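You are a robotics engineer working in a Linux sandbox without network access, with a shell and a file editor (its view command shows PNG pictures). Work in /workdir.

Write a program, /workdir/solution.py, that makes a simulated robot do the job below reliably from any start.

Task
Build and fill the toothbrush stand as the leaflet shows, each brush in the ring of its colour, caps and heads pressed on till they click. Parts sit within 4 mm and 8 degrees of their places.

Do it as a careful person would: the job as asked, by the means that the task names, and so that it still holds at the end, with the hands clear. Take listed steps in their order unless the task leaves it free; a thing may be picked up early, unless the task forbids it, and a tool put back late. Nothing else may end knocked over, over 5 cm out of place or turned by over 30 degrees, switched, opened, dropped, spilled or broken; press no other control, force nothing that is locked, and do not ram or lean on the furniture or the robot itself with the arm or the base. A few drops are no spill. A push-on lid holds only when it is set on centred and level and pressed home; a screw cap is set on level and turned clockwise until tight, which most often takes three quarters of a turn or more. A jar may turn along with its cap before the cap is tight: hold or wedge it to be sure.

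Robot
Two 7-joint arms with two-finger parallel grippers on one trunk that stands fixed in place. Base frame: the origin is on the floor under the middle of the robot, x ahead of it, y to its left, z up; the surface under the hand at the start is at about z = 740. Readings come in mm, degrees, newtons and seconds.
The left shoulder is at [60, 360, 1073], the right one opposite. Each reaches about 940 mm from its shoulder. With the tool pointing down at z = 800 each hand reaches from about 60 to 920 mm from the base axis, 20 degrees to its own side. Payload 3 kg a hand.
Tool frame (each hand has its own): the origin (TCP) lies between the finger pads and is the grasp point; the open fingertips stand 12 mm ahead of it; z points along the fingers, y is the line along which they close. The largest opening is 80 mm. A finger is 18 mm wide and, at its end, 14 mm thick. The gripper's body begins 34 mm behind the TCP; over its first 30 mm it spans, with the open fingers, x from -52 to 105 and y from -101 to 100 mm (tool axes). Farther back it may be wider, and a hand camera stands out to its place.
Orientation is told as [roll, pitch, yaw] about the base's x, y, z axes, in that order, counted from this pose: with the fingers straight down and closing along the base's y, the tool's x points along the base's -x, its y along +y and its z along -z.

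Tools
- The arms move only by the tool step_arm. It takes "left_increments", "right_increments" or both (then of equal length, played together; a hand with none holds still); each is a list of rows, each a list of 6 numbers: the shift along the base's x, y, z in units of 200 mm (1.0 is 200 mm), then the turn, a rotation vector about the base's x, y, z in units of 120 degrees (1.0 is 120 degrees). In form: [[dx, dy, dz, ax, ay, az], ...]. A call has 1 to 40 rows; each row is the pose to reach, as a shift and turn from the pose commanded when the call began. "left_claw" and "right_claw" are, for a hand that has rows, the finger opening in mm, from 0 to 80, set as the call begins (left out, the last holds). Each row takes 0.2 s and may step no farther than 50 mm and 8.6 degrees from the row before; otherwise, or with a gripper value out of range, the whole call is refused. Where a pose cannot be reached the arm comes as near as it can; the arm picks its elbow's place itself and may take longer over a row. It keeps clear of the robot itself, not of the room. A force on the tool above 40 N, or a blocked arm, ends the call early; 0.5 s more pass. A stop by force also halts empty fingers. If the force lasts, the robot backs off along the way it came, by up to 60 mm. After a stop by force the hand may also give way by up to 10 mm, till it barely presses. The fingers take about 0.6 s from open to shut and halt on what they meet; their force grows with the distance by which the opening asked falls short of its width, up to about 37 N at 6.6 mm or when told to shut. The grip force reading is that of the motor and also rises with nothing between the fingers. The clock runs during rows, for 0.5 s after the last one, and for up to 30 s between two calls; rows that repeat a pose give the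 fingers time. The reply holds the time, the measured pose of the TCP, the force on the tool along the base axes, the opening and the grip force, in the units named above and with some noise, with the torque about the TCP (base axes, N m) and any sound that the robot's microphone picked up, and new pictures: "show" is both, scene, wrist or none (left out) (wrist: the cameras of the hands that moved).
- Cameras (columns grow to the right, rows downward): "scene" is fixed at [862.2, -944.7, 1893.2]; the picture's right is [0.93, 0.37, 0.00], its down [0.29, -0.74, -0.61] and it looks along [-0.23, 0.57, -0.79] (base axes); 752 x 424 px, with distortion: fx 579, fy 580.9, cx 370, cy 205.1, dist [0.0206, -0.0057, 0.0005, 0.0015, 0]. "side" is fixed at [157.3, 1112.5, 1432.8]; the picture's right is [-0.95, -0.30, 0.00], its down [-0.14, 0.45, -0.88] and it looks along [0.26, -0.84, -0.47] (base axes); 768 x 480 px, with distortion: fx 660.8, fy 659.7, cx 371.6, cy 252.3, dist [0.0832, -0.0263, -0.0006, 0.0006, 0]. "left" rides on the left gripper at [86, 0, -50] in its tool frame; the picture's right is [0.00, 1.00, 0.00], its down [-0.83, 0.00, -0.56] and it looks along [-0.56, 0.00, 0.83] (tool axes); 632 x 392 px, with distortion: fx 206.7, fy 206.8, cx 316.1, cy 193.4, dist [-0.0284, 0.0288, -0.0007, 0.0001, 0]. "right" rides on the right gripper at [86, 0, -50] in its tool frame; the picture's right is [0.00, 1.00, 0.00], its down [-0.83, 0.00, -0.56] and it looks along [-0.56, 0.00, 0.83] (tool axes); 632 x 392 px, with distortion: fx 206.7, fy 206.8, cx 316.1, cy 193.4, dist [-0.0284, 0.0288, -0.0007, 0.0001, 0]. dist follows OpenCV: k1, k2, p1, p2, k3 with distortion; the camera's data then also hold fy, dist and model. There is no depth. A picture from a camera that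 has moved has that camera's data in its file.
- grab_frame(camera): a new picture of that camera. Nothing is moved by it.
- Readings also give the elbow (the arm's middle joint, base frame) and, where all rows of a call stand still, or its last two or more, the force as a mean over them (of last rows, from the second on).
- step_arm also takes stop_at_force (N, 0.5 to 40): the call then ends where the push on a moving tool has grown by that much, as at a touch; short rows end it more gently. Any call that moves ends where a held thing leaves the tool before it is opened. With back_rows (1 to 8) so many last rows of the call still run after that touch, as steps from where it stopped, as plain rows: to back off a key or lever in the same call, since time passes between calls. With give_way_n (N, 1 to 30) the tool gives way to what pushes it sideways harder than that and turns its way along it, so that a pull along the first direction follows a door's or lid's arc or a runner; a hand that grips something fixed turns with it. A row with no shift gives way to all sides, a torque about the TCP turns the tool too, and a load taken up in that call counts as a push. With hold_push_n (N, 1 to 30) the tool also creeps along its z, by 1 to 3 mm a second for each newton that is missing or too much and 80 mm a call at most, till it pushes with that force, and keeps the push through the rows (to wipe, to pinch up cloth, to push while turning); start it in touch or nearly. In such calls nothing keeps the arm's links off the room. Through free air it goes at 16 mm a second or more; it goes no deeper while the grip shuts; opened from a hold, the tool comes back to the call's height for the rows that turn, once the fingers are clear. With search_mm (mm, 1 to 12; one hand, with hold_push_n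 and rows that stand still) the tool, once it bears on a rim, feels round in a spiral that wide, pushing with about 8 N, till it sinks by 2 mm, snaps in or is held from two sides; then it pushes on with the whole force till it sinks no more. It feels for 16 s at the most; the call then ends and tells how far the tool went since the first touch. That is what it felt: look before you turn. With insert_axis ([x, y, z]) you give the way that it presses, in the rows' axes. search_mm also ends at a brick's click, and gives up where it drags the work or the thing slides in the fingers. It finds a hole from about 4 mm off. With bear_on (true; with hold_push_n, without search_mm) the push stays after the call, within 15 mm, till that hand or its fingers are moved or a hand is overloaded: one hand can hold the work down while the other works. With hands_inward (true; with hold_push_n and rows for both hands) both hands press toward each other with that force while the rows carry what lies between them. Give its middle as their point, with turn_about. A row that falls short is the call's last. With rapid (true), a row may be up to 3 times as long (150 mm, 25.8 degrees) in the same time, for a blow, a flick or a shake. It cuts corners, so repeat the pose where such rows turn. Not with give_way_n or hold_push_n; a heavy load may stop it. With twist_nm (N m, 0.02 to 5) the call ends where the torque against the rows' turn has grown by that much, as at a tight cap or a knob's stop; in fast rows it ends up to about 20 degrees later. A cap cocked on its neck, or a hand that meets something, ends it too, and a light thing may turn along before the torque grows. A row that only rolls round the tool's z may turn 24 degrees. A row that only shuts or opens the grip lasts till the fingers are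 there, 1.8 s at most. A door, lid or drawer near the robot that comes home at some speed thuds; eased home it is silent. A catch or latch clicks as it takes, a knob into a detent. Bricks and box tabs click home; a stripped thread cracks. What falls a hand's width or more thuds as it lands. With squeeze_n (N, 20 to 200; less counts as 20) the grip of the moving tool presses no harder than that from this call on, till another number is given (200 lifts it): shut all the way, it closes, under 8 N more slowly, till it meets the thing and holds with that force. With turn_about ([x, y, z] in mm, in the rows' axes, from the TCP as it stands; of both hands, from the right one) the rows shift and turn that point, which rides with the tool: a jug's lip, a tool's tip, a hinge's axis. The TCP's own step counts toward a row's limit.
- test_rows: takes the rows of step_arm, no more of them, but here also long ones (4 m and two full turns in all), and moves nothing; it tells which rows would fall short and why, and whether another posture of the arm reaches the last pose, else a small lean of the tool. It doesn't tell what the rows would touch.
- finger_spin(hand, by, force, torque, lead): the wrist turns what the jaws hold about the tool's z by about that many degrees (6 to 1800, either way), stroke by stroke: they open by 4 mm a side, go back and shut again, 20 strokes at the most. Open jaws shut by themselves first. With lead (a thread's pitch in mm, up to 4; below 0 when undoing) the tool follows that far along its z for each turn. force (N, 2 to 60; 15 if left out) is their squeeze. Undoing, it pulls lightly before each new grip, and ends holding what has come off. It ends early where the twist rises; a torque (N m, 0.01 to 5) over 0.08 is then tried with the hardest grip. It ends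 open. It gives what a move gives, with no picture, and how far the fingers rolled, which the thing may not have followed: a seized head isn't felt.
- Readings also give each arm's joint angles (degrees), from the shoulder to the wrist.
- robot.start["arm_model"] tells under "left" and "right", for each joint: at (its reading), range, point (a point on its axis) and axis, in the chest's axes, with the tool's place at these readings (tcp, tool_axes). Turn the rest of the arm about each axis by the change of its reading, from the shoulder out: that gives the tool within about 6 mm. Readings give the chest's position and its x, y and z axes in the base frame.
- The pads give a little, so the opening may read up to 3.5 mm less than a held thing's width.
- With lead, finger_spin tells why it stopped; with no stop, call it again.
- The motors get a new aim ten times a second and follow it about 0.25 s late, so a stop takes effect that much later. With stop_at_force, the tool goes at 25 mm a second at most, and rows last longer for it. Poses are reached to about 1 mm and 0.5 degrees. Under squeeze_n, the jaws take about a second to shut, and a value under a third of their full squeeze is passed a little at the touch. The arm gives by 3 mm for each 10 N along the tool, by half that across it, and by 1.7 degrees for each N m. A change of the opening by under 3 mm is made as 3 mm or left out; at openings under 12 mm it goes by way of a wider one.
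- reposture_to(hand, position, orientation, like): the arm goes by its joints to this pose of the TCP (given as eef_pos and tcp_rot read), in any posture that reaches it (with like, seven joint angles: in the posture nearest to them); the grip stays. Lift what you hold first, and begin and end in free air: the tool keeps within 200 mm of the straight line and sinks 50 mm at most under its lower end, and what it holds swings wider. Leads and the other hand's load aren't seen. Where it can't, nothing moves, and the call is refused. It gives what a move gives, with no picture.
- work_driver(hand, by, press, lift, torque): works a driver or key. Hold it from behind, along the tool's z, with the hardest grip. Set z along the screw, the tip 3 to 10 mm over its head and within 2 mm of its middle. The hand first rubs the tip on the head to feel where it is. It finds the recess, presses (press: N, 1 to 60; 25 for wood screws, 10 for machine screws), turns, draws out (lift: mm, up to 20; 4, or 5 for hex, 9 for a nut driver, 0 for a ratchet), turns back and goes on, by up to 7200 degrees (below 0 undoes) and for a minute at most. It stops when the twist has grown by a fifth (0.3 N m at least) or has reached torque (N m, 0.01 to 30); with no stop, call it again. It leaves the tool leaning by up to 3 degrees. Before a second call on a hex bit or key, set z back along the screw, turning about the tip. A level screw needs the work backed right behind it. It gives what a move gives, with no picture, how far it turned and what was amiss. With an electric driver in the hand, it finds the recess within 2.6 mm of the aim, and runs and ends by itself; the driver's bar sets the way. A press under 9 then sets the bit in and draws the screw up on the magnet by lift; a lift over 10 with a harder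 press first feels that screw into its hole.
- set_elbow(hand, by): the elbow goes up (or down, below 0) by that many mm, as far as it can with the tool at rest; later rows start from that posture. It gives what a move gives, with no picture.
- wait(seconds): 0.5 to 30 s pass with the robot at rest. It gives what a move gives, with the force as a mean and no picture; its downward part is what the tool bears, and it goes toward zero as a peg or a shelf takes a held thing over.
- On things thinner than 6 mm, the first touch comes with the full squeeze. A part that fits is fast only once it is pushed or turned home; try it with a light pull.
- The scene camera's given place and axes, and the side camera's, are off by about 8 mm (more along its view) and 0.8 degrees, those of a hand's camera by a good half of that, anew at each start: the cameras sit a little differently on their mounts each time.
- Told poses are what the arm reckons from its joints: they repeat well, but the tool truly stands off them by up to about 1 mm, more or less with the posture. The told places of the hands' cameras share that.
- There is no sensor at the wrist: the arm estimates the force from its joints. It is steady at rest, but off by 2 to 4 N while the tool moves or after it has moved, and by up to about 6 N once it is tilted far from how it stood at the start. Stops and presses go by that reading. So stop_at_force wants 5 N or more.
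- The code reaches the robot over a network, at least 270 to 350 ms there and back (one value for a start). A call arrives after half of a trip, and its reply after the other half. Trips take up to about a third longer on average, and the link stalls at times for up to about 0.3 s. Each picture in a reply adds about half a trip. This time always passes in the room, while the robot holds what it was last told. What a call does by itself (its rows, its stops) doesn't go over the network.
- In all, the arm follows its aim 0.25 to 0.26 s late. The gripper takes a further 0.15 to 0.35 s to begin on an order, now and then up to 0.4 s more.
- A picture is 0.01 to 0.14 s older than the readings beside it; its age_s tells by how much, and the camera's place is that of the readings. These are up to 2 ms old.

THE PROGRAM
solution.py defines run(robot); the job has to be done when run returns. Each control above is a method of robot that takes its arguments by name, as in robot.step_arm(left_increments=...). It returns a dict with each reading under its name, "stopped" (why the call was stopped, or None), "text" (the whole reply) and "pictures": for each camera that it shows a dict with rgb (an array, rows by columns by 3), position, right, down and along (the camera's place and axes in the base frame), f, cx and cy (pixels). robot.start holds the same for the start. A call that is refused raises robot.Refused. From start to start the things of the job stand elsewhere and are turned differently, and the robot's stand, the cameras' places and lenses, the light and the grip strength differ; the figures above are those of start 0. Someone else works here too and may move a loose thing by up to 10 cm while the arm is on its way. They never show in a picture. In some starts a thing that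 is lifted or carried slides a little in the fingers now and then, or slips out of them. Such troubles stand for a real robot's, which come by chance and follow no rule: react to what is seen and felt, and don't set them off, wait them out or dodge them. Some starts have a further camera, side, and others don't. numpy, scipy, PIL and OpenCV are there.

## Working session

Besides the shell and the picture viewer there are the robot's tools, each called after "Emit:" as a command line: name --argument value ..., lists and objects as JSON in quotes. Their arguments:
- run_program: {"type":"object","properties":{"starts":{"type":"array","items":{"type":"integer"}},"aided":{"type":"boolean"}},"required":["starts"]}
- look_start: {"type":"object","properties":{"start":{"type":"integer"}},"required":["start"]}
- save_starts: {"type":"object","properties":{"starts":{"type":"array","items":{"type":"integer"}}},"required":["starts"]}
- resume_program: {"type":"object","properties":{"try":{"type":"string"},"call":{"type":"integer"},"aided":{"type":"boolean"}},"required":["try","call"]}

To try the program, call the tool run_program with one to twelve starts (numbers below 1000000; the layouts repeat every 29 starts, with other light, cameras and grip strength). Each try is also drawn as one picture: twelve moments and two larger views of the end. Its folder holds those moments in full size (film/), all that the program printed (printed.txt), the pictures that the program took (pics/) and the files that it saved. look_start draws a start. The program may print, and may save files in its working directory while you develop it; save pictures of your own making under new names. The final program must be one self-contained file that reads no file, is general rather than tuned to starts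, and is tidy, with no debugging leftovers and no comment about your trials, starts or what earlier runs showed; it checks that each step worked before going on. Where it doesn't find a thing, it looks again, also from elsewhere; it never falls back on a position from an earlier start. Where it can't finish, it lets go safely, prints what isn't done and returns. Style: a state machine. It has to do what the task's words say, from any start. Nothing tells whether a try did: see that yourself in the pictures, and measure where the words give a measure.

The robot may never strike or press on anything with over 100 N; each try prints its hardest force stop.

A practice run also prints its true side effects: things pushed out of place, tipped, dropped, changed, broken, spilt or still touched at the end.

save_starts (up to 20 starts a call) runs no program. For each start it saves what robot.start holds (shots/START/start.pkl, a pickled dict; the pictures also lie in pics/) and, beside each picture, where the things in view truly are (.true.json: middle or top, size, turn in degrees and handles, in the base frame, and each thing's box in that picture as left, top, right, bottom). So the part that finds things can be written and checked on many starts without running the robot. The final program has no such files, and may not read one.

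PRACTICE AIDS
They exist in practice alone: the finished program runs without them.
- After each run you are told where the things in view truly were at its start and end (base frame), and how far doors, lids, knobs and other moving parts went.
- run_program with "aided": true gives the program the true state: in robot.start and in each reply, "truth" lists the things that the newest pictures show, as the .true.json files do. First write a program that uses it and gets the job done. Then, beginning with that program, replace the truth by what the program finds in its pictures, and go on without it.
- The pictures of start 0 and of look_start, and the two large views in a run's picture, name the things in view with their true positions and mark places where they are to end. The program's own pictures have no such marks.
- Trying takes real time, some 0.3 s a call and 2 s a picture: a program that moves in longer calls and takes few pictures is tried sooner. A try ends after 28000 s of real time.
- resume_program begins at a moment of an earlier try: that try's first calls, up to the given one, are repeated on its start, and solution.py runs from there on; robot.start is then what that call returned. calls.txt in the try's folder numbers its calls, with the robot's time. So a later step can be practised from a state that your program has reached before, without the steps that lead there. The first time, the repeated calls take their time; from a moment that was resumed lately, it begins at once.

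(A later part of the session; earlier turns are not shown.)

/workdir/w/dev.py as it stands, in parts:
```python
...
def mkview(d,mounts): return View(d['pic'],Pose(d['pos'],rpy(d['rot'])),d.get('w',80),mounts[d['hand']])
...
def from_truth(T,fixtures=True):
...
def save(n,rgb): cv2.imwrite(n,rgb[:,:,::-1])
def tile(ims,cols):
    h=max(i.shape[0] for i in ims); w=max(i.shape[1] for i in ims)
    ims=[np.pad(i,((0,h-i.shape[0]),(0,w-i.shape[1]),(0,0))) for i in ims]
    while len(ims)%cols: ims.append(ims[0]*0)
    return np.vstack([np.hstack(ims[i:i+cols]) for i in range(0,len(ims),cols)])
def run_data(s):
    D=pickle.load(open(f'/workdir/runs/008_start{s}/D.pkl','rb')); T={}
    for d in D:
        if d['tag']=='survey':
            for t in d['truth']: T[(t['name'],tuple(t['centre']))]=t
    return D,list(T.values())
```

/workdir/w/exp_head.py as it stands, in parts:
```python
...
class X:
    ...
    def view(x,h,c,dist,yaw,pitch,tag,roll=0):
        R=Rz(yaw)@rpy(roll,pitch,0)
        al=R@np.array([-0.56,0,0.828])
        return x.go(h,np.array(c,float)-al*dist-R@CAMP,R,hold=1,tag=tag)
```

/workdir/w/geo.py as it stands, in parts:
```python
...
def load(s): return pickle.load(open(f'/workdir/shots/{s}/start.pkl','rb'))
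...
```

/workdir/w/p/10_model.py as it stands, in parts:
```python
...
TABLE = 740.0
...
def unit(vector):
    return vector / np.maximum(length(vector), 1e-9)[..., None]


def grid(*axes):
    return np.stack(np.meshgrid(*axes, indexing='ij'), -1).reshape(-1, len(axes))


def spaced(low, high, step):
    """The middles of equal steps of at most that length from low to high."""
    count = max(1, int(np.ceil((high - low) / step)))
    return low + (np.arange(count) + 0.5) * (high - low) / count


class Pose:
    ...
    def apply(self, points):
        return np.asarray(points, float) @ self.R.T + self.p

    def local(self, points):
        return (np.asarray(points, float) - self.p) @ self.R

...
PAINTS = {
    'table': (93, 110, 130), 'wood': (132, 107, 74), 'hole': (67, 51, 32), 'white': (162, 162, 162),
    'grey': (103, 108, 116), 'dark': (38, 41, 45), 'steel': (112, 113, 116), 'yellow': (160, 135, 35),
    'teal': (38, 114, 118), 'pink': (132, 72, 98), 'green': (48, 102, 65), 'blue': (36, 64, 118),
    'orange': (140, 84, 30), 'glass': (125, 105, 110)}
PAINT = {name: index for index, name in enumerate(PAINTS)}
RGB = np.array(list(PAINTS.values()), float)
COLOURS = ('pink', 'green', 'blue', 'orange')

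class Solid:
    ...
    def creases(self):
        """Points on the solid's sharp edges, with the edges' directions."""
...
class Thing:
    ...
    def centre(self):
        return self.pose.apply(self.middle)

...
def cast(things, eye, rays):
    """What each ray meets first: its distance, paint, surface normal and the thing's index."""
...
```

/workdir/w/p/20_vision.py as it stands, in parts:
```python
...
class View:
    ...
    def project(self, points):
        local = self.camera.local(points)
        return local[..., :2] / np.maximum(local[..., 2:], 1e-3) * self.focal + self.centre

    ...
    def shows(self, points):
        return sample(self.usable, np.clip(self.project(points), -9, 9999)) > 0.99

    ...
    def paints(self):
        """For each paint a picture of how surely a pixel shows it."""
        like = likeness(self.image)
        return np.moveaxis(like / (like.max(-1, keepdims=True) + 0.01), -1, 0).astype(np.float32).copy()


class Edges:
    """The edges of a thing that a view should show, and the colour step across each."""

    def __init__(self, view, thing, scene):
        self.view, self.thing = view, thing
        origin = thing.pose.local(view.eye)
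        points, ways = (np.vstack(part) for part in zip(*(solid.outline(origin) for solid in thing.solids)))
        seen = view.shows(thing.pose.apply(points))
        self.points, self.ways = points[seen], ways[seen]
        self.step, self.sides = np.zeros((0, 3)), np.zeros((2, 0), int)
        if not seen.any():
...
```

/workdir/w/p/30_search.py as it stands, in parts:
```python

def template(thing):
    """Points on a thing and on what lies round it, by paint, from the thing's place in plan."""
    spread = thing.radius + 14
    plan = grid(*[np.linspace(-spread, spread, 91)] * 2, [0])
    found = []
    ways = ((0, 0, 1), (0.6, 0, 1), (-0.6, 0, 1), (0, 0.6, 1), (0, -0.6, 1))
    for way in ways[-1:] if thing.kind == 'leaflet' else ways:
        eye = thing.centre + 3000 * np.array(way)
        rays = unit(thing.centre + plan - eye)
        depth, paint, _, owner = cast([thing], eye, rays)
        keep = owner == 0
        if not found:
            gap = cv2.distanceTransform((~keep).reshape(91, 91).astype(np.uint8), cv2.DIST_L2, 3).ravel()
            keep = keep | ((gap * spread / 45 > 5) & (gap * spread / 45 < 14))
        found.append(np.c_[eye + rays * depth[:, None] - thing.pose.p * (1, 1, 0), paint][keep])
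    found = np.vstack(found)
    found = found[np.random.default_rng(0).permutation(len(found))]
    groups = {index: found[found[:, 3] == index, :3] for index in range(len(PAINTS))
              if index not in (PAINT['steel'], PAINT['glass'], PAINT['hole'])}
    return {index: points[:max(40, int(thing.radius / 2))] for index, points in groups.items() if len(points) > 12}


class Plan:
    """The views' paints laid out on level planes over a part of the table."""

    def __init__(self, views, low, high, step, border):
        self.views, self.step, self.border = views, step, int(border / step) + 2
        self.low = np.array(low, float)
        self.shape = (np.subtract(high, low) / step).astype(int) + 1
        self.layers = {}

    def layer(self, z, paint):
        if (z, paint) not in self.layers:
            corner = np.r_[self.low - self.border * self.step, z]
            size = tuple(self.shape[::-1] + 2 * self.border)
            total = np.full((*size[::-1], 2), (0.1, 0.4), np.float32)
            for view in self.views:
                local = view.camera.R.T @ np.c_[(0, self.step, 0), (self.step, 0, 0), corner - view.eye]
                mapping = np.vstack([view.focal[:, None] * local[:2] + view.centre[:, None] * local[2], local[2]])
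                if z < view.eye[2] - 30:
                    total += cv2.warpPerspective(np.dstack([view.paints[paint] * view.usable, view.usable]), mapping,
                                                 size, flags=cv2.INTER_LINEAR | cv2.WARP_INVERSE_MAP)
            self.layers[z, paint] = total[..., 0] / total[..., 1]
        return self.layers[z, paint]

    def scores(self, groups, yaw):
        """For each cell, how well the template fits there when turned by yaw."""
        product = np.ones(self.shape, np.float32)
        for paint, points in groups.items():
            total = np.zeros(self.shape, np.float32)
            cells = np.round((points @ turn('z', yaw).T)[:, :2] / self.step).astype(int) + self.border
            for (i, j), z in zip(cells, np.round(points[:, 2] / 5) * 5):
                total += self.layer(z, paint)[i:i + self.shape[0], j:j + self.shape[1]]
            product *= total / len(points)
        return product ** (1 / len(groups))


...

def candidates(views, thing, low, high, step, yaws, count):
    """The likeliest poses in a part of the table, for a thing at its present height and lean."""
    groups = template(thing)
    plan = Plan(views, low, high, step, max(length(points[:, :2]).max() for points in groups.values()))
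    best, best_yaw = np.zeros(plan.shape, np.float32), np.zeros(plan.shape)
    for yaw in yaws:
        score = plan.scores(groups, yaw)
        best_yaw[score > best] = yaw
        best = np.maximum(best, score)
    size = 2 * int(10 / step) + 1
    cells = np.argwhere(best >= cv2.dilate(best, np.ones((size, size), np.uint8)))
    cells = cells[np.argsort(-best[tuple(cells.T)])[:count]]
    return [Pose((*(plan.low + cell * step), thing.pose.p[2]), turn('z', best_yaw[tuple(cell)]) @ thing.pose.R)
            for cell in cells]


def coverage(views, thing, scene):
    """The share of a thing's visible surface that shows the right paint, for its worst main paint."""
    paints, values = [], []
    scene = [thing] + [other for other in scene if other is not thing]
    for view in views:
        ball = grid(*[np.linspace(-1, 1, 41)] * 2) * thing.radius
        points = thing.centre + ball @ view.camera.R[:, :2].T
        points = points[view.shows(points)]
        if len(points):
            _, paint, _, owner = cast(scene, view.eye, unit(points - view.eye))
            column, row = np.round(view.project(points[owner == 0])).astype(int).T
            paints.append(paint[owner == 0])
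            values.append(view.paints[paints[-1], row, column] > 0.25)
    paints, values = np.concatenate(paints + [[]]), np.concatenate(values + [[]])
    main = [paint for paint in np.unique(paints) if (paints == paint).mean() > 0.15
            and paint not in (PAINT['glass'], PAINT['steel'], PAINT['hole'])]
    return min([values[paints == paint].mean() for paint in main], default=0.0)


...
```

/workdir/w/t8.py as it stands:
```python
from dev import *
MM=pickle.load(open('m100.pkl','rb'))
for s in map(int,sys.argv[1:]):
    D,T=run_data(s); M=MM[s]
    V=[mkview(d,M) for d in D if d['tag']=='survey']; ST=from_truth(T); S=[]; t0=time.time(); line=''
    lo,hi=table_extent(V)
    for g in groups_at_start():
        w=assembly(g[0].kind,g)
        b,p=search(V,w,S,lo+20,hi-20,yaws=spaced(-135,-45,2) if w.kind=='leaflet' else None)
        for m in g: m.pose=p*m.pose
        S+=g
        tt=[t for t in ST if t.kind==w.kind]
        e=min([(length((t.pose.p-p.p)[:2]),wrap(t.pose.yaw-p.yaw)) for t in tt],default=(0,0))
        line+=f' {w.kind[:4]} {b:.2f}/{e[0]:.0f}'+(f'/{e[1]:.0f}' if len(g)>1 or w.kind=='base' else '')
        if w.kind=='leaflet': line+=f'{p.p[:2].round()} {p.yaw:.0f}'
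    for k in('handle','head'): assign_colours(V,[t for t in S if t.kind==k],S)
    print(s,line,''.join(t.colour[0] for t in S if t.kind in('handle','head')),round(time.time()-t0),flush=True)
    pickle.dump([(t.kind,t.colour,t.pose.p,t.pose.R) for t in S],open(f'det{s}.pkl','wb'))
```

```bash
cd /workdir/w; python3 - <<'E'
s=open('p/30_search.py').read()
a=s.index("def template("); b=s.index("class Plan:")
s=s[:a]+'''def template(thing):
    """Groups of points on a thing and round it, each with its paint, from the thing's place in plan."""
    if thing.kind == 'leaflet':
        sheet = Pose((0, 0, TABLE), thing.solids[0].pose.R)
        return [(PAINT['white'], sheet.apply(grid(spaced(-205, 205, 20), [0], [7]))),
                (PAINT['table'], grid(spaced(-205, 205, 20), [-8], [TABLE]))] \\
            + [(PAINT['white'], sheet.apply(grid([side * 202], [0], [7, 15, 30, 60]))) for side in (-1, 1)] \\
            + [(PAINT['table'], grid([side * 220, side * 226], [0, 4], [TABLE])) for side in (-1, 1)]
    spread = thing.radius + 14
    plan = grid(*[np.linspace(-spread, spread, 91)] * 2, [0])
    found = []
    for way in ((0, 0, 1), (0.6, 0, 1), (-0.6, 0, 1), (0, 0.6, 1), (0, -0.6, 1)):
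        eye = thing.centre + 3000 * np.array(way)
        rays = unit(thing.centre + plan - eye)
        depth, paint, _, owner = cast([thing], eye, rays)
        keep = owner == 0
        if not found:
            gap = cv2.distanceTransform((~keep).reshape(91, 91).astype(np.uint8), cv2.DIST_L2, 3).ravel()
            keep = keep | ((gap * spread / 45 > 5) & (gap * spread / 45 < 14))
        found.append(np.c_[eye + rays * depth[:, None] - thing.pose.p * (1, 1, 0), paint][keep])
    found = np.vstack(found)
    found = found[np.random.default_rng(0).permutation(len(found))]
    groups = [(paint, found[found[:, 3] == paint, :3]) for paint in range(len(PAINTS)) if paint not in VAGUE]
    return [(paint, points[:40]) for paint, points in groups if len(points) > 12]


'''+s[b:]
s=s.replace("for paint, points in groups.items():","for paint, points in groups:").replace("for points in groups.values()","for _, points in groups")
s=s.replace("""    main = [paint for paint in np.unique(paints) if (paints == paint).mean() > 0.15
            and paint not in (PAINT['glass'], PAINT['steel'], PAINT['hole'])]""","""    main = [paint for paint in np.unique(paints) if (paints == paint).mean() > 0.15 and paint not in VAGUE]""")
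open('p/30_search.py','w').write(s)
s=open('p/10_model.py').read()
s=s.replace("COLOURS = (","VAGUE = (PAINT['glass'], PAINT['steel'], PAINT['hole'])\nCOLOURS = (")
open('p/10_model.py','w').write(s)
E
sed -i 's/spaced(-135,-45,2)/spaced(-135,-45,1.2)/' t8.py
(python3 t8.py 100 101 102 103 104 105 > o1.txt 2>&1 &  python3 t8.py 106 107 108 109 110 111 > o2.txt 2>&1; wait); cat o1.txt o2.txt | sed 's/base.*leaf/leaf/'
```

```text
100  leaf 0.97/0[885. -38.] -99 cup 0.95/0 cup 0.32/435 disp 0.64/1 time 0.73/0 cap 0.97/0 cap 0.96/0 gopbbpog 5
101  leaf 0.97/0[703.  38.] -84 cup 0.94/1 cup 0.90/0 disp 0.30/1 time 0.66/1 cap 0.96/1 cap 0.95/1 gopbbpog 5
102  leaf 0.98/0[887.  -2.] -99 cup 0.93/0 cup 0.90/0 disp 0.54/1 time 0.78/0 cap 0.97/0 cap 0.97/0 gopbbpog 6
103  leaf 0.98/0[803.  77.] -90 cup 0.94/1 cup 0.88/0 disp 0.43/0 time 0.70/0 cap 0.95/1 cap 0.90/0 gopbbpog 5
104  leaf 0.96/0[872. -21.] -94 cup 0.95/1 cup 0.87/0 disp 0.65/0 time 0.81/1 cap 0.98/0 cap 0.97/0 gopbbpog 5
105  leaf 0.97/0[816. 228.] -100 cup 0.89/1 cup 0.82/0 disp 0.49/1 time 0.72/1 cap 0.96/0 cap 0.96/0 gopbbpog 5
106  leaf 0.96/0[ 855. -115.] -88 cup 0.85/0 cup 0.84/0 disp 0.63/1 time 0.77/1 cap 0.97/0 cap 0.95/0 gopbbpog 5
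107  leaf 0.90/0[906. -11.] -92 cup 0.91/0 cup 0.89/1 disp 0.46/1 time 0.74/0 cap 0.97/0 cap 0.94/0 gopbbpog 5
108  leaf 0.99/0[832.  61.] -88 cup 0.94/0 cup 0.89/0 disp 0.58/1 time 0.72/1 cap 0.97/0 cap 0.92/1 gopbbpog 5
109  leaf 0.98/0[681.  80.] -91 cup 0.86/1 cup 0.36/385 disp 0.56/1 time 0.81/0 cap 0.95/0 cap 0.00/458 gopbbpog 5
110  leaf 0.93/0[826. -61.] -76 cup 0.89/0 cup 0.85/0 disp 0.45/1 time 0.70/1 cap 0.97/0 cap 0.92/1 gopbbpog 5
111  leaf 0.97/0[831.  13.] -95 cup 0.88/0 cup 0.85/1 disp 0.57/1 time 0.72/1 cap 0.94/1 cap 0.89/0 gopbbpog 5
```

```bash
cd /workdir/w; python3 - <<'E'
s=open('p/30_search.py').read()
s=s.replace('''    """The views' paints laid out on level planes over a part of the table."""

    def __init__(self, views, low, high, step, border):
        self.views, self.step, self.border = views, step, int(border / step) + 2
''','''    """The views' paints laid out on level planes over a part of the table, less the known things."""

    def __init__(self, views, low, high, step, border=0.0, known=()):
        self.views, self.step, self.border = views, step, int(border / step) + 2
        self.weights = [view.usable * (1 - view.explained(known)) for view in views]
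''')
s=s.replace("            for view in self.views:\n                local","            for view, weight in zip(self.views, self.weights):\n                local")
s=s.replace("""cv2.warpPerspective(np.dstack([view.paints[paint] * view.usable, view.usable]), mapping,
                                                 size, flags""","""cv2.warpPerspective(np.dstack([view.paints[paint] * weight, weight]), mapping, size,
                                                 flags""")
s=s.replace("5.0, 0)","5.0)")
s=s.replace("def candidates(views, thing, low, high, step, yaws, count):","def candidates(views, thing, known, low, high, step, yaws, count):")
s=s.replace("for _, points in groups))","for _, points in groups), known)")
s=s.replace("candidates(views, thing, low, high, step, yaws, count):\n        thing.pose","candidates(views, thing, others, low, high, step, yaws, count):\n        thing.pose")
open('p/30_search.py','w').write(s)
s=open('p/20_vision.py').read()
s=s.replace('''

class Edges:''','''
    def explained(self, things):
        """A picture of how surely each pixel shows one of these things."""
        covered = {}
        for thing in things:
            for solid in thing.solids:
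                points = thing.pose.apply(solid.creases[0])
                points = points[self.camera.local(points)[:, 2] > 20]
                if len(points) > 2:
                    mask = covered.setdefault(solid.paint, np.zeros(self.usable.shape, np.float32))
                    cv2.fillConvexPoly(mask, cv2.convexHull(np.round(self.project(points)).astype(np.int32)), 1)
        shares = [cv2.dilate(mask, np.ones((3, 3))) * self.paints[paint] for paint, mask in covered.items()]
        return np.clip(2 * np.max(shares, 0), 0, 1) if shares else np.float32(0)


class Edges:''')
open('p/20_vision.py','w').write(s)
E
(python3 t8.py 100 101 102 103 104 105 > o1.txt 2>&1 &  python3 t8.py 106 107 108 109 110 111 > o2.txt 2>&1; wait); cat o1.txt o2.txt | sed 's/base.*leaf/leaf/'
cat > t7.py <<'E'
from dev import *
MM=pickle.load(open('m100.pkl','rb')); ims=[]
for s in(101,103,110):
  D,T=run_data(s); S=from_truth(T); V=[mkview(d,MM[s]) for d in D if d['tag']=='survey']
  for k in('dispenser','timer'):
    t=[t for t in S if t.kind==k][0]
    for v in [v for v in V if v.shows(t.centre[None])[0]][:3]:
        u=v.project(t.centre).astype(int); sl=np.s_[max(0,u[1]-30):u[1]+30,max(0,u[0]-45):u[0]+45]; P=v.paints
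        a=np.vstack([np.clip(v.image*1.3,0,255)[sl],(np.dstack([P[PAINT['white']],P[PAINT['teal']]+P[PAINT['yellow']],P[PAINT['table']]])*255)[sl]])
        ims.append(cv2.resize(np.clip(a,0,255).astype(np.uint8),None,fx=3,fy=3,interpolation=cv2.INTER_NEAREST))
save('a.png',tile(ims,6))
E
python3 t7.py
```

```text
100  leaf 0.98/0[885. -38.] -99 cup 0.95/0 cup 0.85/1 disp 0.64/1 time 0.73/0 cap 0.97/0 cap 0.96/0 gopbbpog 6
101  leaf 0.97/0[703.  38.] -84 cup 0.94/1 cup 0.90/0 disp 0.30/1 time 0.66/1 cap 0.96/1 cap 0.95/1 gopbbpog 6
102  leaf 0.98/0[887.  -2.] -99 cup 0.93/0 cup 0.90/0 disp 0.54/1 time 0.78/0 cap 0.97/0 cap 0.97/0 gopbbpog 6
103  leaf 0.98/0[803.  77.] -90 cup 0.94/1 cup 0.88/0 disp 0.43/0 time 0.70/0 cap 0.95/1 cap 0.90/0 gopbbpog 6
104  leaf 0.96/0[872. -21.] -94 cup 0.95/1 cup 0.87/0 disp 0.65/0 time 0.81/1 cap 0.98/0 cap 0.97/0 gopbbpog 6
105  leaf 0.97/0[816. 228.] -100 cup 0.89/1 cup 0.82/0 disp 0.49/1 time 0.72/1 cap 0.96/0 cap 0.96/0 gopbbpog 6
106  leaf 0.96/0[ 855. -115.] -88 cup 0.85/0 cup 0.84/0 disp 0.63/1 time 0.77/1 cap 0.97/0 cap 0.95/0 gopbbpog 6
107  leaf 0.90/0[906. -11.] -92 cup 0.91/0 cup 0.89/1 disp 0.46/1 time 0.73/0 cap 0.97/0 cap 0.94/0 gopbbpog 6
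108  leaf 0.99/0[832.  61.] -88 cup 0.94/0 cup 0.89/0 disp 0.58/1 time 0.72/1 cap 0.97/0 cap 0.92/1 gopbbpog 6
109  leaf 0.98/0[681.  80.] -91 cup 0.86/1 cup 0.38/4 disp 0.56/1 time 0.81/0 cap 0.95/0 cap 0.77/0 gopbbpog 6
110  leaf 0.93/0[826. -61.] -76 cup 0.89/0 cup 0.85/0 disp 0.45/1 time 0.70/1 cap 0.97/0 cap 0.92/1 gopbbpog 6
111  leaf 0.97/0[831.  13.] -95 cup 0.88/0 cup 0.85/1 disp 0.57/1 time 0.72/1 cap 0.94/1 cap 0.89/0 gopbbpog 6
```

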